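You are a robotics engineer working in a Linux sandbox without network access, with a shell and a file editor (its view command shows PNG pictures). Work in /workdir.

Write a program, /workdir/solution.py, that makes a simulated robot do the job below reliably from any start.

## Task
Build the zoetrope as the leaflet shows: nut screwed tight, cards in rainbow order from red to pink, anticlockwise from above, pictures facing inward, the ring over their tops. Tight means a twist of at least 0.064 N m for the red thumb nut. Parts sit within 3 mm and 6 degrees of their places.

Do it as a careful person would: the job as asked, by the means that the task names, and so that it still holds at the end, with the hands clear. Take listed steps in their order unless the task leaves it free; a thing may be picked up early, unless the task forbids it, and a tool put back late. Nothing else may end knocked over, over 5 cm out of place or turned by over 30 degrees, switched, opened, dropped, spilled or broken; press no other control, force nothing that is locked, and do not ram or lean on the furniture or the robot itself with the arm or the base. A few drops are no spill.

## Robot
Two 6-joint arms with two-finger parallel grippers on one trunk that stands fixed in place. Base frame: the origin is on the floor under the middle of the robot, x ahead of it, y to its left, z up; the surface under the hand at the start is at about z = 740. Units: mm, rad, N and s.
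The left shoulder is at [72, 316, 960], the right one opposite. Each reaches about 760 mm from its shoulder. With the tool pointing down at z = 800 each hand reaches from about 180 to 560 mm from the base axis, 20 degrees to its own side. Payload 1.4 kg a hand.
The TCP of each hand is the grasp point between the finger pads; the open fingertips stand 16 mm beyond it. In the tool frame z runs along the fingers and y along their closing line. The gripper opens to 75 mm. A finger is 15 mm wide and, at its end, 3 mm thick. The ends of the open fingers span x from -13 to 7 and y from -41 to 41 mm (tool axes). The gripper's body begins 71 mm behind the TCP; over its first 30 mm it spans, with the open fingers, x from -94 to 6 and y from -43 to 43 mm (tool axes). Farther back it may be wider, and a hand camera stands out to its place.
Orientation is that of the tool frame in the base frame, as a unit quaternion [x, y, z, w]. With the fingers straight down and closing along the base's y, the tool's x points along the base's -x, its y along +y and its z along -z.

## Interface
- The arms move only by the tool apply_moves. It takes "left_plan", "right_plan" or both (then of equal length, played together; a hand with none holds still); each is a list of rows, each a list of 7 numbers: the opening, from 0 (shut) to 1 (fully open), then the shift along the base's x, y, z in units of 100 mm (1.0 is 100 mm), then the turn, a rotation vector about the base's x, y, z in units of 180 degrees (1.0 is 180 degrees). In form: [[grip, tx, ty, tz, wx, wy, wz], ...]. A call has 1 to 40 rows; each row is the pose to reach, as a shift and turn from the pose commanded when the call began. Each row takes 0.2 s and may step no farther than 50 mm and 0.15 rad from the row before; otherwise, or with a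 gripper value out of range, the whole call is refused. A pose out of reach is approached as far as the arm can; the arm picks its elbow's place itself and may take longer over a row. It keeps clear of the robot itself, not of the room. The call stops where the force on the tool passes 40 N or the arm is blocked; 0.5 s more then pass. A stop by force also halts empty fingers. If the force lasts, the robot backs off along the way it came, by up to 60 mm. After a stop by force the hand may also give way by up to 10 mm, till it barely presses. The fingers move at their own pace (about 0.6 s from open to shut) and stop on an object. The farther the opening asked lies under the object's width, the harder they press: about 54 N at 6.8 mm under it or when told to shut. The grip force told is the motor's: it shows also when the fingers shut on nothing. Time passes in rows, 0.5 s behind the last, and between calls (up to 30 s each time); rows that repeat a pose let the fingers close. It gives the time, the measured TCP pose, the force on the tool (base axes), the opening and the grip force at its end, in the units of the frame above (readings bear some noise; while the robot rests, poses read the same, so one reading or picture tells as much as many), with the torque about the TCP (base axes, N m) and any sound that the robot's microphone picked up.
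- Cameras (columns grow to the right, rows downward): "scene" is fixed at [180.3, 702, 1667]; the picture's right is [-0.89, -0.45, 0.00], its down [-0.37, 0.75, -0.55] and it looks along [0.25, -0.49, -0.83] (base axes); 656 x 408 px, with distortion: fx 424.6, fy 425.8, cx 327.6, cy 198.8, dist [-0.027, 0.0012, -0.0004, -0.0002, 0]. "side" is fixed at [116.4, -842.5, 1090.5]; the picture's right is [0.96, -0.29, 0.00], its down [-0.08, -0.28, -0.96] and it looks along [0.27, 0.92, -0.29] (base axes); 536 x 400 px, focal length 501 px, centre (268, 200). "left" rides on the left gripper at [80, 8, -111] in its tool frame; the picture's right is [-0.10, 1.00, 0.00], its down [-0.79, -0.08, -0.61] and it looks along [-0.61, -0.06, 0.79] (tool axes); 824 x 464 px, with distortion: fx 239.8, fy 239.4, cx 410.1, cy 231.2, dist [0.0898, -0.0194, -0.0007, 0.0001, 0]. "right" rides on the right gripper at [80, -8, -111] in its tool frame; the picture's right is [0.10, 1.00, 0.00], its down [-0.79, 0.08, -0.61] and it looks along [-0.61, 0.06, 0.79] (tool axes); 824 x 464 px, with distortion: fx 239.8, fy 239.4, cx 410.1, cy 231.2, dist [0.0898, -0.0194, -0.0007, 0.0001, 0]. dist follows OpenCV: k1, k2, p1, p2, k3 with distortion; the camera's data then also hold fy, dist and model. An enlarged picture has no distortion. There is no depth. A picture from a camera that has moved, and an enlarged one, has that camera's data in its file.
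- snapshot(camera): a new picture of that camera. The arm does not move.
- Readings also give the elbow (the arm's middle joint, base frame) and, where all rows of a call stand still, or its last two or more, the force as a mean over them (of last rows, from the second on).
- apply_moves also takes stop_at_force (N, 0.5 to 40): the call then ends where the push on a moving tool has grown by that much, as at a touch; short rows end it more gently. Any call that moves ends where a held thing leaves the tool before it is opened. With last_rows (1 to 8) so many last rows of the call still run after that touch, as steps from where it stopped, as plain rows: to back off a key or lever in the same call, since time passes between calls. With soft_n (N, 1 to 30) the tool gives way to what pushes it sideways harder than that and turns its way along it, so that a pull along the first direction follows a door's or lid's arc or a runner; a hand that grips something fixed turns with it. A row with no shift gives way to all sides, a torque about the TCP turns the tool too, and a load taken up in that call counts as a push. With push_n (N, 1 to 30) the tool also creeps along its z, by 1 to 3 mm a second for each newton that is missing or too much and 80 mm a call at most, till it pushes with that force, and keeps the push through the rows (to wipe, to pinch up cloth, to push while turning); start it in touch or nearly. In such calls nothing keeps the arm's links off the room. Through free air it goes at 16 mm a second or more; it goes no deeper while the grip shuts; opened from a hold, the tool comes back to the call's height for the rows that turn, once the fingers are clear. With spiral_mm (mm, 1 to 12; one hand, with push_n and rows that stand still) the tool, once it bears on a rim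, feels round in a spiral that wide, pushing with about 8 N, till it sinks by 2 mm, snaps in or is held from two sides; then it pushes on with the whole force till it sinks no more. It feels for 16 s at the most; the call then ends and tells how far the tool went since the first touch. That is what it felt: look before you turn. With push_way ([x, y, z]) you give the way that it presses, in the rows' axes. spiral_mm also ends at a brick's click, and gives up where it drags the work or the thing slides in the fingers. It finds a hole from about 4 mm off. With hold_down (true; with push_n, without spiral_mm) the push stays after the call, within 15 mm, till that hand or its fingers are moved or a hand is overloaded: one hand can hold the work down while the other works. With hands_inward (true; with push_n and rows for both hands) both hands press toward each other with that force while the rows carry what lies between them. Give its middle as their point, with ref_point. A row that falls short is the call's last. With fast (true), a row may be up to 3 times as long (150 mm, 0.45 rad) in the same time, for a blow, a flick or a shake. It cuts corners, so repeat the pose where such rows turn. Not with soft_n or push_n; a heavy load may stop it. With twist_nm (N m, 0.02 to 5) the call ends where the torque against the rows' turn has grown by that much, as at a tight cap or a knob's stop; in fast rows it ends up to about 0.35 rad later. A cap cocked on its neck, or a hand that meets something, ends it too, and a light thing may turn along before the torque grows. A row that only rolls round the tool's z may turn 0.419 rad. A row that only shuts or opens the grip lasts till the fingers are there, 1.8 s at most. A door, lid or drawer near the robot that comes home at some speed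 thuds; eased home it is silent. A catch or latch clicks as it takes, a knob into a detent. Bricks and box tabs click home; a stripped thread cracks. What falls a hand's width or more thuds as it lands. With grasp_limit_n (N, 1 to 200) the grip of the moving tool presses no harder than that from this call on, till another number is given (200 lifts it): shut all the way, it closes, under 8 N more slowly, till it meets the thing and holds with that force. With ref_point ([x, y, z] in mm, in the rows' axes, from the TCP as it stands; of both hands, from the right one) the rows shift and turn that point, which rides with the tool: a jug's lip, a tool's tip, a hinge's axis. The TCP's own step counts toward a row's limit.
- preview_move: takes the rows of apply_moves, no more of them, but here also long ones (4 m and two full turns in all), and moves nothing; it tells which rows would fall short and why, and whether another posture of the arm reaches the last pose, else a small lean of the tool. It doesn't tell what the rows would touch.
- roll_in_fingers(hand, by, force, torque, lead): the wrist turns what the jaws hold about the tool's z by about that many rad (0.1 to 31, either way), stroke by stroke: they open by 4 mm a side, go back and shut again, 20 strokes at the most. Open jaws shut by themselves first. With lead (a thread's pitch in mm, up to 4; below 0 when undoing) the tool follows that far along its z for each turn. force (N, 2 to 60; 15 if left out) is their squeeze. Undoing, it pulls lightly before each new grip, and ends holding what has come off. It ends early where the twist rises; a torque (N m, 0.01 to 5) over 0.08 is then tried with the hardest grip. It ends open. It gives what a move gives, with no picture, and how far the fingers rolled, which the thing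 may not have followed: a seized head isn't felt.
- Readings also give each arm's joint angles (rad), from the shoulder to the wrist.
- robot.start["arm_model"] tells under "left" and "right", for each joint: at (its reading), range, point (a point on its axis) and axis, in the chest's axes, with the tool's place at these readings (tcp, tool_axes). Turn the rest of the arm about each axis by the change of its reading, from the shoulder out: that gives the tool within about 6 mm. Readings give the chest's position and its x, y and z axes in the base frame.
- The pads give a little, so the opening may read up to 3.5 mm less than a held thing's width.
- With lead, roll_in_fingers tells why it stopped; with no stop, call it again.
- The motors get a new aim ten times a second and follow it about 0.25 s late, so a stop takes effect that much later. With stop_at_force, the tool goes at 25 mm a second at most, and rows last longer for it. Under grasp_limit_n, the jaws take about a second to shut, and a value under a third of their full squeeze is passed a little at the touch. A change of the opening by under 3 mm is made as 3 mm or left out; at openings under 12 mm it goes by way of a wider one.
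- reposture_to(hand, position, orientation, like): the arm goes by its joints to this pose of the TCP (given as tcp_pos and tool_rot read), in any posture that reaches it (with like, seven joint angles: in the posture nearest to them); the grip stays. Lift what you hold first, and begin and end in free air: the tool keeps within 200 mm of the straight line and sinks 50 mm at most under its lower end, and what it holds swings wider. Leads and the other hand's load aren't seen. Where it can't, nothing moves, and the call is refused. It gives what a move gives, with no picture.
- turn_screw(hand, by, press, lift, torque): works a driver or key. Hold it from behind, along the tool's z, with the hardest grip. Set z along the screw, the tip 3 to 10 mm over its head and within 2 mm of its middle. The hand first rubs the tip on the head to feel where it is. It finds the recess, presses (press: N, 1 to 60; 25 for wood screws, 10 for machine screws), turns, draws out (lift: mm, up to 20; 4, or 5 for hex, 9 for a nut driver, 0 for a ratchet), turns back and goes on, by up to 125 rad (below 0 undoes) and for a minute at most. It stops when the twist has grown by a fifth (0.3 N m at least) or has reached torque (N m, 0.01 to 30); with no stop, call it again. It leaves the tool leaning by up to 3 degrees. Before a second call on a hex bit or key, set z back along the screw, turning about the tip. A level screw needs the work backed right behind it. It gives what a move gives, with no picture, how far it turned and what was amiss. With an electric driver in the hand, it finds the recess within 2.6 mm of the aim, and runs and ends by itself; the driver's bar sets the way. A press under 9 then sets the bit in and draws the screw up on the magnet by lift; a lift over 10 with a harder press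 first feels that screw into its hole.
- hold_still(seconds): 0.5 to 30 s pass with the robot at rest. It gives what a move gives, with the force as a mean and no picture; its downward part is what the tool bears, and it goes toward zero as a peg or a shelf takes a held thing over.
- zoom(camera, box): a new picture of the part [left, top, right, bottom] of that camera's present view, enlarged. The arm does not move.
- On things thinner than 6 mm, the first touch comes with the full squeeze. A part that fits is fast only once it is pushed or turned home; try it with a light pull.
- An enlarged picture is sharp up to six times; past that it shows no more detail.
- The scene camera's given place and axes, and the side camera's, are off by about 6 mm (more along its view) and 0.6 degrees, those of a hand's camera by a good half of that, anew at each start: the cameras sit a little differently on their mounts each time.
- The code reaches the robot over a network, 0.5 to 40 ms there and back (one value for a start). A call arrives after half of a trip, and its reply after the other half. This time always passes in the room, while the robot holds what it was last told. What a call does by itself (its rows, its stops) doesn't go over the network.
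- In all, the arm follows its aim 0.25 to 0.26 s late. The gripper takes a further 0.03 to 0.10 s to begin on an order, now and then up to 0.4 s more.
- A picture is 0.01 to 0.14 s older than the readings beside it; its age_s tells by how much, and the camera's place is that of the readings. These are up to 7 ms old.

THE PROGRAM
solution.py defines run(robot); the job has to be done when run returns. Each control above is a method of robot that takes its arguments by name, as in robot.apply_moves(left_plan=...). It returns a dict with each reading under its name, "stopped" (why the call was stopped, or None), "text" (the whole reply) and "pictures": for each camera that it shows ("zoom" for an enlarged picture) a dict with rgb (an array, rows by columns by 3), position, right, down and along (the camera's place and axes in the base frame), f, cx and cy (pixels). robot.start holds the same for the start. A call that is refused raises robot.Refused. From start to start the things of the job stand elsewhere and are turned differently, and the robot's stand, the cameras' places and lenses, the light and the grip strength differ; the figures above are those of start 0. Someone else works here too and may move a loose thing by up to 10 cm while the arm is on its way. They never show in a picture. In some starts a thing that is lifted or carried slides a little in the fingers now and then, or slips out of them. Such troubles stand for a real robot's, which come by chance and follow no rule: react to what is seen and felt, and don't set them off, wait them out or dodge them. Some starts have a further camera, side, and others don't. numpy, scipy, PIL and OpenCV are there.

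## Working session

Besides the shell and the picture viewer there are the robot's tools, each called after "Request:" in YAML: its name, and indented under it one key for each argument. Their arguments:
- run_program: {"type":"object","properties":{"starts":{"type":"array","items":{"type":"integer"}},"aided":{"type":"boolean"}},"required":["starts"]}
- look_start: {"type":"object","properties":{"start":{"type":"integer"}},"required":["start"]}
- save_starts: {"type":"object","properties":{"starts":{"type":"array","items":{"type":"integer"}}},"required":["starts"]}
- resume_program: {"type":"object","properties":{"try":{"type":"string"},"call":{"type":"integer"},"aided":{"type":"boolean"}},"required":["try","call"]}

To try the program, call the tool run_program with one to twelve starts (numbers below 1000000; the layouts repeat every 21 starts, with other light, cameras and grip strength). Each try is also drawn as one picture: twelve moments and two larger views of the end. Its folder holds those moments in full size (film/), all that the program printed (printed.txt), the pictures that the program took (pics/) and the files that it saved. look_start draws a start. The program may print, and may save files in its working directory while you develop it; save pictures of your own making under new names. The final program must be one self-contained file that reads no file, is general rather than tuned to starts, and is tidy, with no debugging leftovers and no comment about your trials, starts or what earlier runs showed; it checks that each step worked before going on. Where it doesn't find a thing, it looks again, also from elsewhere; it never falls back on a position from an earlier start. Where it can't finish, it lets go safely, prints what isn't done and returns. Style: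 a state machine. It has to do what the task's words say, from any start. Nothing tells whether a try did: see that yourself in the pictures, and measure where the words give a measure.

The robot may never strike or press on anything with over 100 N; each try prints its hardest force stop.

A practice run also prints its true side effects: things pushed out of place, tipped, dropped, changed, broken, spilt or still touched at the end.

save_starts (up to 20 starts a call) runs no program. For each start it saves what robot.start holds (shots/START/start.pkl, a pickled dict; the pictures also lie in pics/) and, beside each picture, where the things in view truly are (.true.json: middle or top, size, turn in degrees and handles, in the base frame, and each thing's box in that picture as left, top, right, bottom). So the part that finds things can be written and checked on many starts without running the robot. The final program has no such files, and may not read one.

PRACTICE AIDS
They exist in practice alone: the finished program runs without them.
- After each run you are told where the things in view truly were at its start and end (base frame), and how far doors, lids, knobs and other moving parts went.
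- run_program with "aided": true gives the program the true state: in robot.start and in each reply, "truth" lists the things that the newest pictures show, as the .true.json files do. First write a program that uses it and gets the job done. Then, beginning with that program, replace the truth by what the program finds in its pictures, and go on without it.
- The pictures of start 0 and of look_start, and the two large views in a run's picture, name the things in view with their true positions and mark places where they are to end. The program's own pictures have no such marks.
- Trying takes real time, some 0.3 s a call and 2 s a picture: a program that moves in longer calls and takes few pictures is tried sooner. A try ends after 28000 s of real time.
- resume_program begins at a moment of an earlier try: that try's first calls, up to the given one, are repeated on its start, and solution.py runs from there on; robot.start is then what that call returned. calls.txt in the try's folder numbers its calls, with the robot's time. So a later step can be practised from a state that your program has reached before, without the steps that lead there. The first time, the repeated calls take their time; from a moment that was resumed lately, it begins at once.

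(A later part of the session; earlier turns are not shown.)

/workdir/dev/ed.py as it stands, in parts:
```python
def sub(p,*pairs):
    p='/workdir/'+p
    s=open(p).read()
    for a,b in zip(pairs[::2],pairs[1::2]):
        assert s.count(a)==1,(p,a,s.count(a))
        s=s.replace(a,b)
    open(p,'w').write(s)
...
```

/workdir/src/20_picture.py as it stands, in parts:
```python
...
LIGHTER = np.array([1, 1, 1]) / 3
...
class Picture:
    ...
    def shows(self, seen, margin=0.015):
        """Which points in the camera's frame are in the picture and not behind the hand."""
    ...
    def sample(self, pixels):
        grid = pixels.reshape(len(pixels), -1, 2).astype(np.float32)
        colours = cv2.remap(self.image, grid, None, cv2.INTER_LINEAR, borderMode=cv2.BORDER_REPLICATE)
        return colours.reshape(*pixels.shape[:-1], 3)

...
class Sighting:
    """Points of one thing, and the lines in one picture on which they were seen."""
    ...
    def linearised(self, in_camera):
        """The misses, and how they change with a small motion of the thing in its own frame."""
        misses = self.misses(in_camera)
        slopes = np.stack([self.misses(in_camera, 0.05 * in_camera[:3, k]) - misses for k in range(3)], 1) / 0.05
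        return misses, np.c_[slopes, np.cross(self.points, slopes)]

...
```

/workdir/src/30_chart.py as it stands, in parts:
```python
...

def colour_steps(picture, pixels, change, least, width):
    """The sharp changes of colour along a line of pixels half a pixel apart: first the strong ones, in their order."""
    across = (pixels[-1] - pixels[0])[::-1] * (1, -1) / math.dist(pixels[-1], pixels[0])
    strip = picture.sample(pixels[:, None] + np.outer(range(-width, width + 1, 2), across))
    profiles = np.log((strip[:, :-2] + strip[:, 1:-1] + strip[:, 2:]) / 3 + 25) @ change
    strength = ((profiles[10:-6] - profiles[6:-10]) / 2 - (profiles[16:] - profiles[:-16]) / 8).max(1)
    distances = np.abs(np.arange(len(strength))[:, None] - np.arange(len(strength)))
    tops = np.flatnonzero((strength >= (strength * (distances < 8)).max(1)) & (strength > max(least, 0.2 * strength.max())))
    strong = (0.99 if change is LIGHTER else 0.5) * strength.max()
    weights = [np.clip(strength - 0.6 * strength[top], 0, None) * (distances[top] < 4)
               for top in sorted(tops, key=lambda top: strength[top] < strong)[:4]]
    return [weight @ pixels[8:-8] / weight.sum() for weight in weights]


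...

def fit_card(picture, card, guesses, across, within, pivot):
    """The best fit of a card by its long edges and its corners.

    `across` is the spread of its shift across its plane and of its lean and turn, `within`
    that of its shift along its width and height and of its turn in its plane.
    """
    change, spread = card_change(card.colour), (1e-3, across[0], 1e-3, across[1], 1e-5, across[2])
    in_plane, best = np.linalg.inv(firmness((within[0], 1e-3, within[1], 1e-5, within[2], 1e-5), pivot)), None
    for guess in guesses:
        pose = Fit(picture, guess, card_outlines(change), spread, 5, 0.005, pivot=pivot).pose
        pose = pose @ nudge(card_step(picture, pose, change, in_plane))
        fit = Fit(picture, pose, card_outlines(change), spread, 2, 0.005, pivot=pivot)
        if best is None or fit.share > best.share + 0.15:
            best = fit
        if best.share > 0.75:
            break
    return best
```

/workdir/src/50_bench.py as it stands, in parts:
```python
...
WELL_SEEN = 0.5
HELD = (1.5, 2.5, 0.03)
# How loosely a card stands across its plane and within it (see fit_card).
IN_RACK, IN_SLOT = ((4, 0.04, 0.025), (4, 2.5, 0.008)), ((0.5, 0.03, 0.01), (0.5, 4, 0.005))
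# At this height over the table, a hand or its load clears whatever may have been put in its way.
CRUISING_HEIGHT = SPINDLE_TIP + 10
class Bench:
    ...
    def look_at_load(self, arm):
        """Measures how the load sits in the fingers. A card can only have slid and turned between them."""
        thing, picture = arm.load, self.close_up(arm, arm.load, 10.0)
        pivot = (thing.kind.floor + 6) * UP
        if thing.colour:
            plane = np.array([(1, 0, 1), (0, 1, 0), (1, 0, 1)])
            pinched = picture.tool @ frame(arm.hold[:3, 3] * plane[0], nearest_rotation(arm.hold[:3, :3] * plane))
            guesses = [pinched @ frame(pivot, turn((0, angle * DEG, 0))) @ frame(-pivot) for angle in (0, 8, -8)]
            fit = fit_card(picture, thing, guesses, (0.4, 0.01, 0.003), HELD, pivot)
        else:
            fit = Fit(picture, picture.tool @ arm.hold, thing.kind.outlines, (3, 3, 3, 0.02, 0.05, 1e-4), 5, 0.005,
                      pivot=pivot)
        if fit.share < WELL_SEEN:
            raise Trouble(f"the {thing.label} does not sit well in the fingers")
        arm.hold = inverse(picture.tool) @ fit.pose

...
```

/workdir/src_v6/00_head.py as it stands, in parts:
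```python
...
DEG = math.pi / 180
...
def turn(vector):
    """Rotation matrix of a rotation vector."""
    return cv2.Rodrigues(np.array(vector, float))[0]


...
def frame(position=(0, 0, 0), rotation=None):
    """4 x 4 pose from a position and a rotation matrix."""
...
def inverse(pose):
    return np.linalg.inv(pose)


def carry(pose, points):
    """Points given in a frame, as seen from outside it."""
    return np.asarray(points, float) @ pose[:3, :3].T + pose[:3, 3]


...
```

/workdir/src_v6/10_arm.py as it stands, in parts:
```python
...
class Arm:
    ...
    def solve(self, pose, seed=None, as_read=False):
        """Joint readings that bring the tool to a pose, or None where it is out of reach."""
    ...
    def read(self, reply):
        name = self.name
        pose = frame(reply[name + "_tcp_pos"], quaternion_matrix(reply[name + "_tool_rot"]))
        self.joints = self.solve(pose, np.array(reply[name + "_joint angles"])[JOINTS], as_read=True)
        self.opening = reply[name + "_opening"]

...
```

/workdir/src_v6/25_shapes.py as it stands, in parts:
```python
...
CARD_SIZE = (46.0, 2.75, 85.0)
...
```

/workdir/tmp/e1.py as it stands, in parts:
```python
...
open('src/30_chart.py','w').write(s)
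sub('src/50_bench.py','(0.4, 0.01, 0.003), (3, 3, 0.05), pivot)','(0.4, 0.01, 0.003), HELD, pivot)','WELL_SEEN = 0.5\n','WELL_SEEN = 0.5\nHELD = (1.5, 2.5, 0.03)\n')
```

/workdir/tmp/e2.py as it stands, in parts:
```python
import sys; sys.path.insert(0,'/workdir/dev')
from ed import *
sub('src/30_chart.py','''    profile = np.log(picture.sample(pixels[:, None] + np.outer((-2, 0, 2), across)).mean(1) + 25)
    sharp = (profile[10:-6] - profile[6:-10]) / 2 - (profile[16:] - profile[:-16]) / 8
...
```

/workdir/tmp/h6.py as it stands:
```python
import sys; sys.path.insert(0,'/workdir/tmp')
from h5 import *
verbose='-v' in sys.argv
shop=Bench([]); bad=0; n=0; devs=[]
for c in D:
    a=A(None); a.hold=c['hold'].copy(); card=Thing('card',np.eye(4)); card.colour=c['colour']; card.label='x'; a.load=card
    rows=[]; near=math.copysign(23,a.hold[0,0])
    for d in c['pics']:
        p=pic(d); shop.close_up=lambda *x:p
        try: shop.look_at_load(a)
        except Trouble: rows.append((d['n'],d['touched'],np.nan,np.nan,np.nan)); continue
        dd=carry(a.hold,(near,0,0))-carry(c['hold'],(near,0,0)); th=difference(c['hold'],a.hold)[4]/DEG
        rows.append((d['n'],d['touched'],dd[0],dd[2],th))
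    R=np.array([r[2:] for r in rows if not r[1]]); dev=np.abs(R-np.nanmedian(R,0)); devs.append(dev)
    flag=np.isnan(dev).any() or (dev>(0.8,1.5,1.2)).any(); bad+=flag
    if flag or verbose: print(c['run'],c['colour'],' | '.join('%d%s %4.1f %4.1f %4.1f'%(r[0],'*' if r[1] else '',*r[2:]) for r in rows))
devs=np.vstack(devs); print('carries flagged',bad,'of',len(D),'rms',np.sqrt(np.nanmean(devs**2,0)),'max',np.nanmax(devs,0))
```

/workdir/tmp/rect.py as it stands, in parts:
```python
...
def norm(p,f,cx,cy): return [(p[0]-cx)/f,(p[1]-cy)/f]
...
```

View /workdir/tmp/m.png

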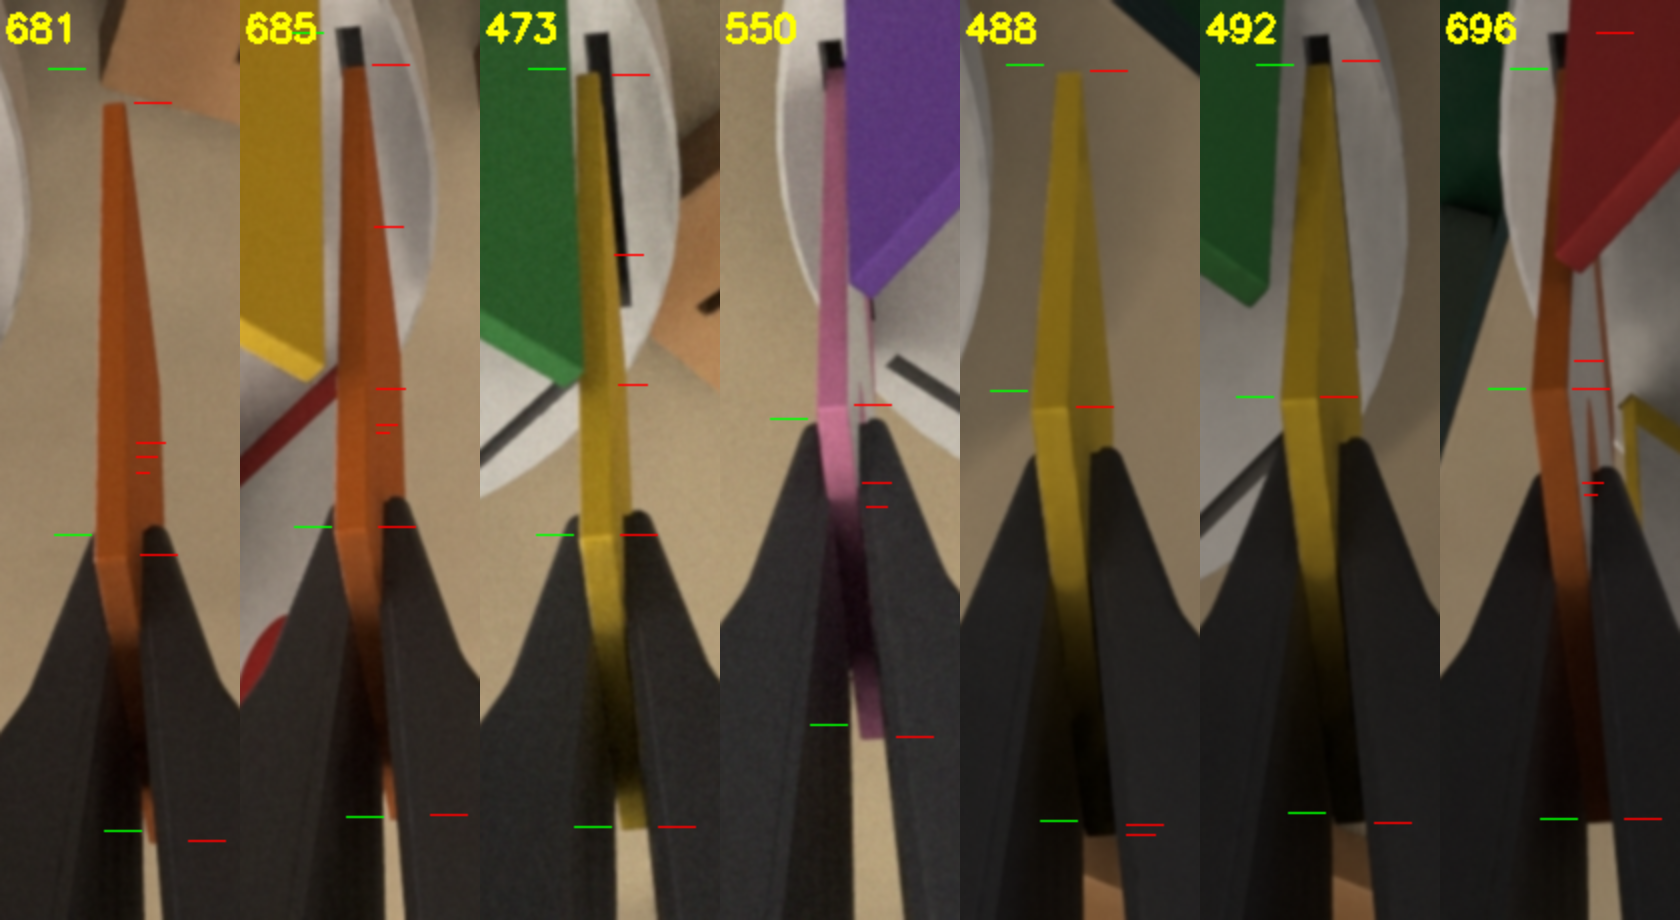

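```bash
cd /workdir && cat > tmp/e3.py <<'EOF'
import sys; sys.path.insert(0,'/workdir/dev')
from ed import *
s=open('src/30_chart.py').read()
a=s.index('def colour_steps('); b=s.index('def fit_card(')
s=s[:a]+'''# What it counts against a choice of corners that one is left out or is not the first one met; their noise.
LEFT_OUT, NOT_FIRST, CORNER_NOISE = 9.0, 2.0, 0.07 * DEG


def colour_steps(picture, pixels, change, least, width):
    """The sharp changes of colour in a strip along pixels half a pixel apart: first the strong ones, in their order."""
    across = (pixels[-1] - pixels[0])[::-1] * (1, -1) / math.dist(pixels[-1], pixels[0])
    strip = picture.sample(pixels[:, None] + np.outer(range(-width, width + 1, 2), across))
    profiles = np.log((strip[:, :-2] + strip[:, 1:-1] + strip[:, 2:]) / 3 + 25)
    sharp = (profiles[10:-6] - profiles[6:-10]) / 2 - (profiles[16:] - profiles[:-16]) / 8
    strength = np.sqrt(np.clip(sharp @ change, 0, None) * np.linalg.norm(sharp, axis=-1)).max(1)
    distances = np.abs(np.arange(len(strength))[:, None] - np.arange(len(strength)))
    tops = np.flatnonzero((strength >= (strength * (distances < 8)).max(1)) & (strength > max(least, 0.2 * strength.max())))
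    strong = (0.99 if change is LIGHTER else 0.5) * strength.max()
    weights = [np.clip(strength - 0.6 * strength[top], 0, None) * (distances[top] < 4)
               for top in sorted(tops, key=lambda top: strength[top] < strong)[:4]]
    return [weight @ pixels[8:-8] / weight.sum() for weight in weights]


def card_corners(picture, in_camera, change):
    """Sightings of where the narrow side of a card may begin, may bend into the top, and where the top may end."""
    side, half, top = math.copysign(1, inverse(in_camera)[0, 3]), CARD_SIZE[0] / 2, CARD_SIZE[2]
    runs = [([(half, 50), (half, 0), (half, -34)], change, 0.018, 4),
            ([(half, top - 22), (half, top), (half - 14, top)], LIGHTER, 0.007, 2),
            ([(16 - half, top), (-half, top), (-18 - half, top)], change, 0.018, 6)]
    for run, *edge in runs:
        points = np.array([(side * x, 0, z) for x, z in run])
        start, corner, end = picture.pixels(carry(in_camera, points))
        pixels = np.vstack([np.linspace(a, b, max(12, int(2 * math.dist(a, b))), endpoint=False)
                            for a, b in ((start, corner), (corner, end))])
        targets = colour_steps(picture, pixels, *edge) if picture.shows(carry(in_camera, points[1:2]), None)[0] else []
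        yield [Sighting(picture, points[1:2], target[None], (end - start)[None] / math.dist(start, end))
               for target in targets]


def card_step(picture, pose, change, covariance):
    """The card's small motion in its plane, by the likeliest choice of corners."""
    in_camera, noise = inverse(picture.pose) @ pose, (CORNER_NOISE * picture.focal[0]) ** 2 * np.eye(3)
    options = [[(0.0, np.zeros(6), LEFT_OUT)]
               + [(*sighting.linearised(in_camera), NOT_FIRST * (rank > 0)) for rank, sighting in enumerate(sightings)]
               for sightings in card_corners(picture, in_camera, change)]

    def judged(choice):
        misses, jacobian, costs = (np.vstack(part) for part in zip(*choice))
        pulls = np.linalg.solve(jacobian @ covariance @ jacobian.T + noise, misses)
        return costs.sum() + 10 * math.log(1 + (misses * pulls).sum() / 9), -covariance @ jacobian.T @ pulls[:, 0]

    return min(map(judged, itertools.product(*options)), key=lambda verdict: verdict[0])[1]


'''+s[b:]
open('src/30_chart.py','w').write(s)
sub('src/50_bench.py','''            guesses = [pinched @ frame(pivot, turn((0, angle * DEG, 0))) @ frame(-pivot) for angle in (0, 8, -8)]
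            fit = fit_card(picture, thing, guesses, (0.4, 0.01, 0.003), HELD, pivot)''','''            fit = fit_card(picture, thing, [pinched], *IN_FINGERS, pivot)''','HELD = (1.5, 2.5, 0.03)\n','',
'''IN_RACK, IN_SLOT = ((4, 0.04, 0.025), (4, 2.5, 0.008)), ((0.5, 0.03, 0.01), (0.5, 4, 0.005))
''','''IN_RACK, IN_SLOT = ((4, 0.04, 0.025), (3, 1.2, 0.008)), ((0.5, 0.03, 0.01), (0.5, 4, 0.005))
IN_FINGERS = (0.4, 0.01, 0.003), (1.8, 2.5, 0.035)
''')
EOF
python3 tmp/e3.py && python3 tmp/h6.py -v | cut -c1-175
```

```text
041_start25 blue 355  1.0  0.8  0.1 | 359  1.1  0.7  0.1 | 362  1.1  0.7  0.1 | 365  1.5  0.4  0.3 | 368  1.4  0.5  0.2 | 371  1.5  0.3  0.2 | 378*  1.0  0.8  0.1 | 382*  1.6 
041_start25 teal 423 -0.7  1.0 -0.2 | 427 -0.2  0.6  0.1 | 430 -0.2  0.7  0.1
041_start25 green 457 -1.5 -0.0 -0.5 | 461 -1.4 -0.3 -0.6 | 464 -1.9  0.3 -0.7 | 467 -1.7  0.2 -0.7 | 470 -1.8  0.3 -0.6 | 473 -1.7  0.1 -0.7 | 476 -1.8  0.2 -0.6
041_start25 yellow 502  2.0 -0.1  0.1 | 506  2.1 -0.2  0.2
041_start25 purple 551 -1.2  3.0 -0.1 | 555 -0.9  3.0  0.1 | 558 -1.0  3.0  0.1 | 561 -1.0  3.0  0.1
041_start25 pink 589  0.0  0.6  0.2 | 593  0.5  0.3  0.4 | 596  0.4  0.4  0.3 | 599  0.5  0.3  0.4 | 606*  0.1  0.5  0.2 | 610*  0.6  0.2  0.5
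041_start25 red 637  1.1  0.5  0.2 | 641  0.8  0.6  0.0 | 644  0.6  0.7 -0.0
041_start25 orange 669 -0.6  0.6  0.2 | 673 -1.1  1.0  0.1 | 676 -0.5  0.6  0.3
041_start32 blue 390  1.3  1.0  0.4 | 394  1.0  1.4  0.2
041_start32 teal 422  0.7  2.3 -0.1 | 426  0.8  2.2 -0.1 | 429  1.0  2.0  0.0 | 432  0.5  2.5 -0.1 | 439*  0.7  1.7 -0.4 | 443*  1.0  1.9  0.0 | 446*  0.6  2.4 -0.1 | 449*  0.
041_start32 green 484 -1.5 -0.1 -0.0 | 488 -1.0 -0.4  0.1 | 491 -1.1 -0.3  0.1 | 494 -1.2 -0.0  0.1
041_start32 yellow 519 -1.4  1.2 -0.4 | 523 -1.1  0.9 -0.2 | 526 -1.0  0.9 -0.2 | 529 -1.0  0.9 -0.2
041_start32 purple 555 -0.0 -0.6  0.5 | 559 -0.3 -0.4  0.4 | 562 -0.2 -0.4  0.5
041_start32 pink 585 -0.9  2.9 -0.2 | 589 -0.6  2.7 -0.0 | 592 -0.7  2.7 -0.0 | 595 -0.7  2.7 -0.0 | 598 -0.6  2.7 -0.0 | 601 -0.7  2.7 -0.0
041_start32 red 626 -0.6  1.5 -0.2 | 630 -0.3  1.2 -0.1 | 633 -0.7  1.5 -0.3 | 636 -0.1  0.9 -0.1 | 639 -0.1  1.0 -0.1
041_start32 orange 681 -4.6  2.9 -0.6 | 685 -4.4  2.9 -0.4 | 688 -4.9  3.3 -0.6 | 691 -4.5  2.9 -0.4 | 694 -4.4  2.8 -0.4
041_start38 blue 320 -1.1  1.4 -0.2 | 324 -1.3  1.7 -0.4 | 327 -1.1  1.5 -0.3
041_start38 teal 353 -0.3  1.1 -0.2 | 357 -0.1  0.8 -0.1 | 360 -0.3  1.1 -0.2 | 363 -0.1  0.8 -0.1 | 366 -0.5  1.2 -0.3 | 369 -0.3  1.1 -0.2 | 372 -0.1  0.8 -0.1
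041_start38 green 399 -0.6  0.6  0.3 | 403 -0.3  0.5  0.5
041_start38 yellow 427  0.9  0.4  0.5 | 431  1.3  0.2  0.6 | 434  0.8  0.5  0.4 | 437  0.7  0.6  0.4 | 440  1.3  0.2  0.6
041_start38 purple 467 -1.4  2.9 -0.2 | 471 -1.0  2.8  0.0 | 474 -1.4  3.1 -0.1
041_start38 pink 497 -3.2  1.5 -0.7 | 501 -2.9  1.1 -0.6 | 504 -3.0  1.3 -0.6 | 507 -2.9  0.9 -0.7 | 510 -3.1  1.4 -0.6 | 513 -3.0  1.3 -0.7 | 516 -3.4  1.6 -0.8
041_start38 red 551  0.3  0.3  0.1 | 555  0.5  0.5  0.4 | 558  0.4  0.6  0.4 | 561  0.5  0.5  0.4 | 564  0.4  0.6  0.4 | 567  0.4  0.6  0.4 | 570  0.5  0.5  0.4
041_start38 orange 596  0.6 -0.6  0.2 | 600  0.9 -1.0  0.3 | 603  0.6 -0.6  0.2 | 606  0.5 -0.6  0.2
041_start23 blue 404 -0.7 -0.5 -0.0 | 408 -0.6 -0.6 -0.0 | 411 -0.4 -0.7  0.1 | 418* -1.4 -0.5 -0.7 | 422* -1.4 -0.4 -0.7 | 425* -1.1 -0.6 -0.5 | 428* -1.1 -0.6 -0.5 | 431* -1
042_start53 blue 360  2.5 -0.7  1.1 | 364  2.1 -0.5  0.9
042_start53 teal 389 -2.0  4.4 -0.6 | 393 -2.0  4.6 -0.5 | 396 -1.5  4.2 -0.4
042_start53 green 424 -1.8  5.9 -1.5 | 428 -1.4  5.7 -1.4 | 431 -2.1  6.1 -1.6 | 434 -2.0  6.1 -1.6 | 437 -1.5  5.7 -1.4
042_start53 yellow 460 -1.9  0.4 -0.2 | 464 -1.7  0.2 -0.1 | 467 -1.8  0.2 -0.2 | 470 -1.7  0.2 -0.1 | 473 -2.4  0.7 -0.4 | 476 -1.8  0.2 -0.1 | 479 -2.4  0.8 -0.3
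042_start53 purple 501  0.4  4.1  0.4 | 505  0.1  4.4  0.4 | 508  0.7  4.0  0.7 | 511  0.8  3.9  0.6 | 514  0.8  3.9  0.6 | 517  0.8  4.0  0.6
042_start53 pink 540 -2.5  2.6 -1.4 | 544  2.0  2.3  1.9 | 547  0.9  3.2  1.6 | 550  0.3 -1.8  4.0 | 553  nan  nan  nan
042_start59 blue 377 -1.6  0.0  0.0 | 381 -1.1 -0.5  0.2 | 384 -1.1 -0.5  0.2
042_start59 teal 407 -0.3  0.2  0.3 | 411 -0.4  0.4  0.3 | 414 -0.5  0.5  0.3 | 417  0.1  0.1  0.6 | 420  0.1 -0.0  0.6 | 423 -0.5  0.4  0.3 | 426  0.2 -0.1  0.6
042_start59 green 449 -0.5  2.6 -0.4 | 453 -0.8  2.9 -0.7 | 456 -0.8  2.9 -0.4 | 459 -0.8  3.0 -0.4 | 462 -0.4  2.4 -0.3 | 465 -0.3  2.4 -0.3
042_start59 yellow 488 -1.1  0.8  0.4 | 492 -0.1 -1.5  0.3 | 495 -0.0 -1.7  0.3 | 498 -0.0 -1.6  0.3 | 501  0.0 -1.7  0.3
042_start59 purple 539 -1.2 -0.8  0.2 | 543 -0.8 -1.1  0.4 | 546 -1.5 -0.6  0.1 | 549 -1.3 -0.7  0.1 | 552 -0.8 -1.1  0.4 | 555 -0.8 -1.0  0.4 | 558 -0.8 -1.1  0.4 | 565* -1.3
042_start59 pink 607  1.3 -1.1  0.5 | 611  1.3 -1.2  0.4 | 614  1.6 -1.4  0.6 | 617  1.7 -1.5  0.6 | 620  1.7 -1.4  0.6
042_start59 red 643  0.5 -0.5  0.4 | 647 -0.0 -0.1  0.3 | 650  0.1 -0.2  0.3 | 653 -0.2  0.1  0.2
042_start59 orange 680  1.8  1.2  0.3 | 684  1.1  1.7  0.0 | 687  1.4  1.5  0.1 | 690  1.2  1.7  0.1 | 693  1.2  1.7  0.0 | 696  1.3  1.6  0.1 | 699  1.8  1.3  0.3
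042_start44 blue 345  0.8  4.7 -0.5 | 349  0.6  5.1 -0.6 | 352  1.1  4.7 -0.4 | 355  1.1  4.8 -0.4
042_start44 teal 381 -0.3  6.3 -0.7 | 385 -0.4  6.7 -0.8 | 388 -0.4  6.7 -0.8 | 391 -0.1  6.5 -0.6 | 394 -0.1  6.5 -0.6
042_start44 green 420  0.0  5.4 -0.6 | 424 -0.0  5.6 -0.7 | 427 -0.0  5.6 -0.8 | 430  0.3  5.2 -0.7
042_start44 yellow 452 -1.3 -0.6 -0.2 | 456 -1.1 -0.8 -0.1 | 459 -0.9 -1.0 -0.1
042_start44 purple 489 -0.1 -0.7 -0.2 | 493 -0.2 -0.6 -0.3 | 496  0.1 -1.0 -0.2 | 499  0.1 -1.0 -0.2 | 502  0.0 -0.9 -0.3 | 505  0.1 -1.0 -0.3 | 508 -0.1 -0.8 -0.3
042_start44 pink 545  0.3 -0.0  0.0 | 549  0.4 -0.1 -0.0 | 552  0.7 -0.4  0.1 | 555  0.7 -0.3  0.1 | 558  0.6 -0.3  0.1 | 561  0.6 -0.2  0.1 | 564  0.6 -0.2  0.0
042_start44 red 588 -0.9  0.3 -0.0 | 592 -0.5  0.1  0.1
042_start44 orange 614 -1.5  0.1 -0.1 | 618 -1.2 -0.1  0.1
042_start29 blue 334 -0.2  0.1 -0.2 | 338 -0.4  0.2 -0.4 | 341  0.0 -0.1 -0.2 | 344 -0.2  0.1 -0.3 | 347 -0.2  0.2 -0.3 | 350 -0.1 -0.0 -0.2 | 353  0.0 -0.0 -0.1
042_start29 teal 379 -0.3 -1.3 -0.4 | 383  0.1 -1.2 -0.1 | 386 -0.1 -1.0 -0.1 | 389 -0.4 -0.6 -0.3 | 392 -0.4 -0.7 -0.2
042_start29 green 420  0.1  0.9  0.4 | 424  0.1  1.0  0.4
042_start29 yellow 449  0.2  0.5  0.2 | 453  0.5  0.4  0.4 | 456  0.4  0.4  0.4 | 459  0.5  0.4  0.4 | 462  0.3  0.4  0.3 | 465  0.0  0.7  0.2 | 468  0.5  0.4  0.4
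042_start29 purple 494  0.3  1.0  0.1 | 498 -0.2  1.4 -0.1 | 501  0.1  1.2  0.0
042_start29 pink 524 -0.9  1.2 -0.1 | 528 -1.0  1.3 -0.2 | 531 -0.4  0.9  0.1 | 534 -0.5  1.0  0.1 | 537 -0.5  1.0  0.1 | 540 -0.5  0.9  0.1 | 543 -0.4  0.9  0.1
042_start29 red 565 -0.5  3.8 -0.3 | 569 -0.2  3.8 -0.1 | 572 -0.8  4.2 -0.4 | 575 -0.0  3.7 -0.1 | 578 -0.2  3.8 -0.1 | 581 -0.8  4.2 -0.4 | 584 -0.2  3.8 -0.2
042_start29 orange 621 -0.7  1.2 -0.1 | 625 -0.3  0.8  0.1 | 628 -0.3  0.7  0.0 | 631 -0.4  0.8 -0.0 | 634 -0.5  1.0 -0.0 | 637 -0.5  0.9  0.1
carries flagged 2 of 55 rms [0.31 0.36 0.26] max [3.07 4.31 3.15]
```

```bash
cd /workdir && python3 tmp/h7.py 53:540 53:544 53:547 53:550 53:553 59:488 44:381
```

```text
042_start53 pink 540
      share 0.89
      [[-0.67], [-0.38, 2.27, 3.03, 3.32], [-1.01, -0.11, 0.57]] -> [ 2.93 -1.46] -1.3963372426550351
      share 0.97
042_start53 pink 544
      share 0.94
      [[0.12, 1.53], [-0.0, -5.61, 1.91, 3.47], [-0.9, 1.64]] -> [-4.42 -1.88] 3.2974883112921534
      share 0.83
042_start53 pink 547
      share 0.54
      [[-1.45, -0.3], [0.05, -5.21, 1.47, 3.43], [0.03, -2.37]] -> [ 1.2 -0.5] -0.30248493508769786
      share 0.60
042_start53 pink 550
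      share 0.29
      [[], [-0.6, 2.75], [1.58, -2.13]] -> [-0.57  4.12] 2.3670599587323817
      share 0.50
042_start53 pink 553
      share 0.20
      [[], [-4.69, 1.9, 3.19], [2.31, 0.46]] -> [-3.04  1.6 ] 3.649682209977762
      share 0.17
042_start59 yellow 488
      share 0.88
      [[-0.25], [0.54], [0.15, 0.49, 2.27]] -> [-1.07 -1.02] -0.42980099413399814
      share 1.00
042_start44 teal 381
      share 0.81
      [[0.48], [-1.73, 4.8, 5.32], [-1.76]] -> [ 0.29 -6.01] -0.7049872804565431
      share 1.00
```

View /workdir/tmp/m.png

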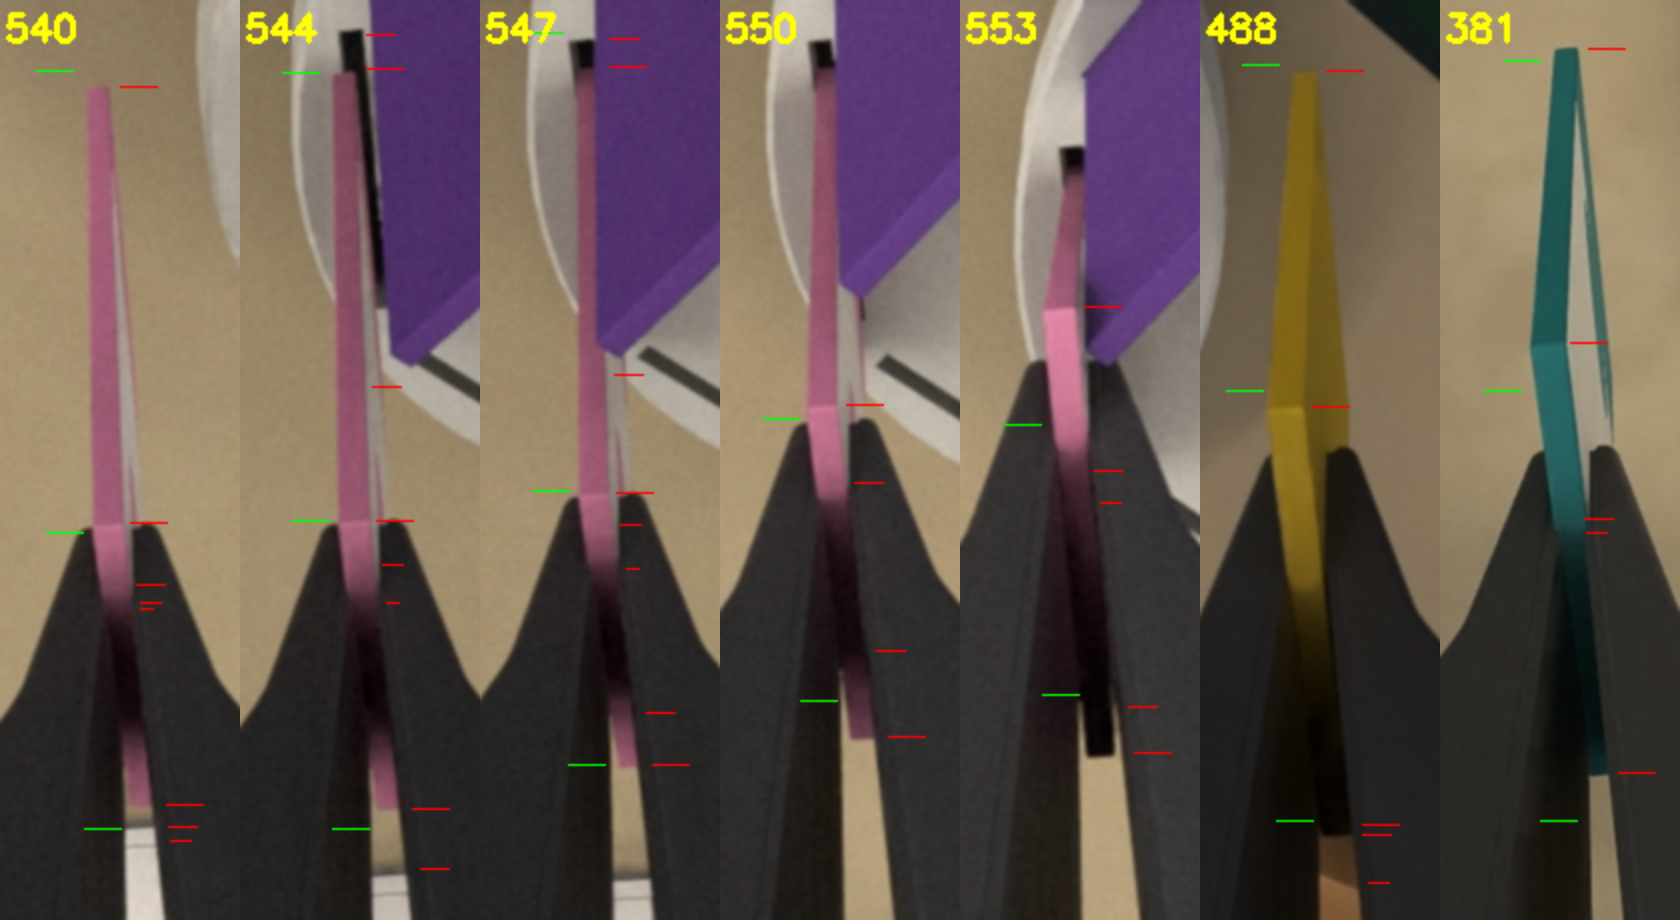

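```bash
cd /workdir && sed -i 's/LEFT_OUT, NOT_FIRST, CORNER_NOISE = 9.0, 2.0,/LEFT_OUT, NOT_FIRST, CORNER_NOISE = 9.0, 4.0,/' src/30_chart.py && sed -i 's/(1.8, 2.5, 0.035)/(1.8, 3.5, 0.035)/' src/50_bench.py && python3 tmp/h6.py; cat tmp/f_r.txt | cut -c1-200; grep -n "standing_card" runs/042_start44/trace.txt runs/042_start53/trace.txt | cut -c1-170 | head -70
```

```text
041_start32 purple 555 -0.0 -0.6  0.5 | 559 -0.3 -0.4  0.4 | 562  4.7 -3.9  2.5
041_start32 red 626 -0.6  1.5 -0.2 | 630  3.7 -2.6  1.2 | 633 -0.6  1.4 -0.3 | 636 -0.1  0.9 -0.1 | 639 -0.1  1.0 -0.1
042_start53 pink 540 -2.5  2.6 -1.4 | 544 -3.2  7.1  0.1 | 547 -3.3  7.5  0.2 | 550 -3.1  1.4  3.0 | 553  nan  nan  nan
042_start59 yellow 488 -1.1  0.9  0.4 | 492 -0.1 -1.6  0.3 | 495 -0.0 -1.7  0.3 | 498 -0.0 -1.6  0.3 | 501  0.0 -1.7  0.3
carries flagged 4 of 55 rms [0.44 0.51 0.27] max [4.74 3.57 2.85]
r0 OK 38s cpu, 260 calls 670s: Lstat38>426,112 Lcolt10 Rturt30 Lcol Lnut HAUL pur/28 -112,-19 y-21 Lblu Ltea/3 Lgre/3 Lyel Lpurt24 Lpint12 SPIN 45 Lredt12 Lora PUSH t30 rest 0 Rrin>450,-125 Lrin
r1 OK 18s cpu, 271 calls 694s: Lcol>405,160 Rturt10>495,-80 Lstat20>402,58 Lcol Rturt20 Rcolt30 Rnut>375,-110 Lnut HAUL pur/0 -20,2 y0 Lblu Lteat24/3 Lgre Lyelt12 Lpur Lpin Lredt12 SPIN 45 Lorat24 Rri
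r2 OK 14s cpu, 251 calls 642s: Lcol>420,145 Lstat20>378,46 Lcol Rturt20 Rcol Lnut HAUL ora/0 -13,-9 y0 Lblu Ltea Lgret24/3 Lyel Lpurt24 SPIN 45 Lpint12 Lredt12 Lora Rrin
r3 OK 14s cpu, 245 calls 641s: Lstat20>378,16 Lcol Rturt20 Lcol Rnut>360,-125 Lnut Lblu Ltea Lgret24/3 Lyel Lpurt12 SPIN 60 Lpint12 Lred Lora Rrin
r4 OK 17s cpu, 249 calls 628s: Lnut>405,205 Lstat44>420,82 Lcolt20 Rturt38>615,-110 Rturt30 Rcolt20 Lnut Lblu Lteat24 Lgre Lyel Lpur Lpint12 SPIN 45 Lredt12 Lorat12 Rrin
r5 OK 26s cpu, 259 calls 657s: Lnut>390,-95 Lstat20>414,52 Rcolt20 Rturt20 Rcolt38>600,-65 Rcolt30 Lnut HAUL ora/0 -26,-17 y7 Lblut12 Ltea Lgret24/3 Lyel Lpurt24 SPIN 60 Lpint12 Lred Lora Rrin
r6 OK 36s cpu, 285 calls 741s: Lnut>480,205 Rcol>375,-50 Lstat20>408,58 Rcolt20 Rturt30 DRAG collar 75 t60 Lcolt38>600,100 Lcolt30 Lnut HAUL ora/4 -32,-16 y0 Lblu Lteat24/3 Lgre Lyelt12 Lpur Lpin Lred
r7 OK 44s cpu, 271 calls 698s: Lnut>390,205 Lstat38>426,94 Lcol Rturt30 Rcolt38>570,-5 Rcolt30 Lnut HAUL ora/0 -15,-18 y-7 Lblut12 Ltea Lgret24/3 Lyel SPIN 150 Lpur Lpin Lred Lorat12 Rrin>450,-125 Lri
r8 OK 17s cpu, 238 calls 612s: Lstat20>378,82 Rcolt20 Rturt20 Lcolt38>615,145 Lcolt30 Lnut Lblu Lteat24 Lgre Lyel Lpur Lpin Lred SPIN 30 Lorat12 Rrin
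r9 OK 30s cpu, 254 calls 656s: Lstat20>390,70 Rcol Rturt30 DRAG collar 45 t50 Lcolt38>585,70 Lcolt30 Lnut HAUL gre/0 -31,-4 y0 Lblu Lteat24/3 Lgre Lyel Lpur Lpint12 SPIN 45 Lredt12 Lorat24 Rrin
r10 OK 16s cpu, 251 calls 659s: Lnut>360,190 Lcol>360,-50 Lstat20>396,70 Rcolt20 Rturt20 Rcolt20 Lnut Lblut12 Ltea Lgret24/3 Lyel SPIN -150 Lpurt24 Lpin Lred Lorat12 Rrin
r11 OK 19s cpu, 250 calls 641s: Lstat20>372,88 Lcol Rturt20 Rcolt20 Rnut>315,-155 Lnut HAUL ora/8 -30,-3 y0 Lblu Lteat12 Lgre/3 Lyel Lpurt12 Lpin Lred SPIN 30 Lora Rrin
runs/042_start44/trace.txt:191:   [319] fit standing_card orange step [ 0.29 -0.14 -1.07] [-1.78  0.06  0.03] share 0.96
runs/042_start44/trace.txt:196:   [335] fit standing_card blue step [ 0.1  -0.01  0.24] [-2.05 -0.01 -0.12] share 0.73
runs/042_start44/trace.txt:223:   [365] fit standing_card blue step [ 0.52 -0.26 -1.44] [-1.63  0.36  0.05] share 1.00
runs/042_start44/trace.txt:228:   [369] fit standing_card teal step [-0.27 -0.45 -0.5 ] [-4.19  0.02  0.14] share 0.92
runs/042_start44/trace.txt:230:   [372] fit standing_card teal step [-0.04 -0.37 -0.09] [-4.08  0.    0.05] share 0.96
runs/042_start44/trace.txt:261:   [404] fit standing_card teal step [ 0.43 -0.2  -1.6 ] [-1.55  0.3   0.02] share 1.00
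runs/042_start44/trace.txt:266:   [408] fit standing_card green step [-0.87  0.18  0.22] [-3.59 -0.07  0.09] share 0.87
runs/042_start44/trace.txt:293:   [440] fit standing_card green step [ 0.01  0.05 -0.62] [ 0.43  0.02 -0.03] share 0.73
runs/042_start44/trace.txt:298:   [444] fit standing_card yellow step [-0.12  0.32 -0.18] [-1.83 -0.01 -0.02] share 0.97
runs/042_start44/trace.txt:321:   [469] fit standing_card yellow step [-0.35 -0.26 -0.97] [-1.58 -0.25 -0.24] share 0.97
runs/042_start44/trace.txt:331:   [477] fit standing_card purple step [ 0.26  0.35 -0.76] [-3.45  0.06  0.43] share 0.82
runs/042_start44/trace.txt:333:   [480] fit standing_card purple step [-0.99 -0.13  0.4 ] [-4.   -0.07  0.37] share 0.88
runs/042_start44/trace.txt:372:   [518] fit standing_card purple step [ 0.17 -0.01 -0.84] [ 1.69  0.16 -0.09] share 1.00
runs/042_start44/trace.txt:379:   [523] fit standing_card blue step [ 1.51  0.16 -2.22] [-0.5   0.15  0.43] share 1.00
runs/042_start44/trace.txt:385:   [537] fit standing_card pink step [-0.85  0.28 -0.56] [-1.84 -0.05  0.05] share 1.00
runs/042_start44/trace.txt:424:   [574] fit standing_card pink step [-0.46  0.45 -2.14] [-1.28 -0.33 -0.3 ] share 0.92
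runs/042_start44/trace.txt:429:   [578] fit standing_card red step [-0.79  0.43 -1.27] [-1.79 -0.08 -0.18] share 1.00
runs/042_start44/trace.txt:448:   [602] fit standing_card red step [-0.53  0.11 -0.98] [ 1.89 -0.37 -0.07] share 1.00
runs/042_start44/trace.txt:453:   [606] fit standing_card orange step [-1.01 -0.09 -1.59] [-4.06 -0.1  -0.03] share 1.00
runs/042_start44/trace.txt:475:   [628] fit standing_card orange step [-0.34 -0.04 -0.49] [ 0.06 -0.23 -0.05] share 0.97
runs/042_start53/trace.txt:185:   [329] fit standing_card purple step [0.23 5.43 2.35] [ 0.2  -0.66  0.64] share 0.65
runs/042_start53/trace.txt:187:   [332] fit standing_card purple step [-0.13  3.85  1.58] [-0.54 -0.35  0.37] share 0.71
runs/042_start53/trace.txt:192:   [349] fit standing_card blue step [ 1.4  -0.03 -1.89] [-1.89  0.13  0.2 ] share 0.92
runs/042_start53/trace.txt:211:   [374] fit standing_card blue step [ 0.09 -0.08 -1.24] [-0.04  0.07 -0.24] share 0.98
runs/042_start53/trace.txt:216:   [378] fit standing_card teal step [ 0.07 -0.02 -0.9 ] [-3.9  -0.06 -0.69] share 1.00
runs/042_start53/trace.txt:239:   [406] fit standing_card teal step [-0.36  0.09 -1.14] [-1.62 -0.37 -0.26] share 0.96
runs/042_start53/trace.txt:244:   [410] fit standing_card green step [ 0.25 -0.16 -2.14] [ 3.45 -0.11  0.06] share 0.98
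runs/042_start53/trace.txt:246:   [413] fit standing_card green step [ 0.27 -0.1  -1.55] [ 3.35 -0.07  0.02] share 0.98
runs/042_start53/trace.txt:277:   [447] fit standing_card green step [-0.43  0.78 -1.53] [ 1.48 -0.29 -0.11] share 1.00
runs/042_start53/trace.txt:282:   [451] fit standing_card yellow step [-0.12  0.38 -0.96] [-1.82 -0.07 -0.21] share 1.00
runs/042_start53/trace.txt:321:   [489] fit standing_card yellow step [-0.17 -0.25 -1.33] [ 0.26 -0.19 -0.31] share 1.00
runs/042_start53/trace.txt:326:   [493] fit standing_card purple step [ 3.8  -0.35 -2.86] [0.43 0.25 0.16] share 1.00
runs/042_start53/trace.txt:361:   [527] fit standing_card purple step [ 0.18 -0.09 -0.88] [0.09 0.13 0.05] share 1.00
runs/042_start53/trace.txt:366:   [531] fit standing_card pink step [-0.01  0.52  6.02] [-1.39 -0.37  0.24] share 0.78
```

```bash
cd /workdir && python3 tmp/h7.py 32:559 32:562 32:630 38:513 29:584 59:696 53:540
```

```text
041_start32 purple 559
      share 0.73
      [[1.9, -0.06], [0.01], [-0.0]] -> [ 0.27 -0.19] -0.08192686494572568
      share 0.73
041_start32 purple 562
      share 0.81
      [[1.25, 0.03], [0.03, 4.31], [-0.0]] -> [-5.05  2.68] 2.0688554071999623
      share 0.73
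041_start32 red 630
      share 0.54
      [[1.19, 0.06], [0.01, -5.56, 0.95, 3.85], [0.02]] -> [-5.    2.54] 1.4397619003765587
      share 0.57
041_start38 pink 513
      share 0.60
      [[2.1, 0.01], [-0.01, 3.29], [0.01, -2.91]] -> [-0.05  0.08] -0.029473163231218742
      share 0.60
042_start53 pink 540
      share 0.89
      [[-0.67], [-0.38, 2.27, 3.03, 3.32], [-1.01, -0.11, 0.57]] -> [ 2.95 -1.48] -1.3913285230511825
      share 0.97
042_start59 orange 696
      share 0.61
      [[1.35, 0.04], [0.01, -0.97, 3.48, 3.93], [0.0]] -> [-0.18  0.09] 0.09107012146219944
      share 0.63
042_start29 red 584
      share 0.67
      [[0.13, 1.0], [-0.01], [-0.0]] -> [-0.56  0.32] 0.22538484215816312
      share 0.74
```

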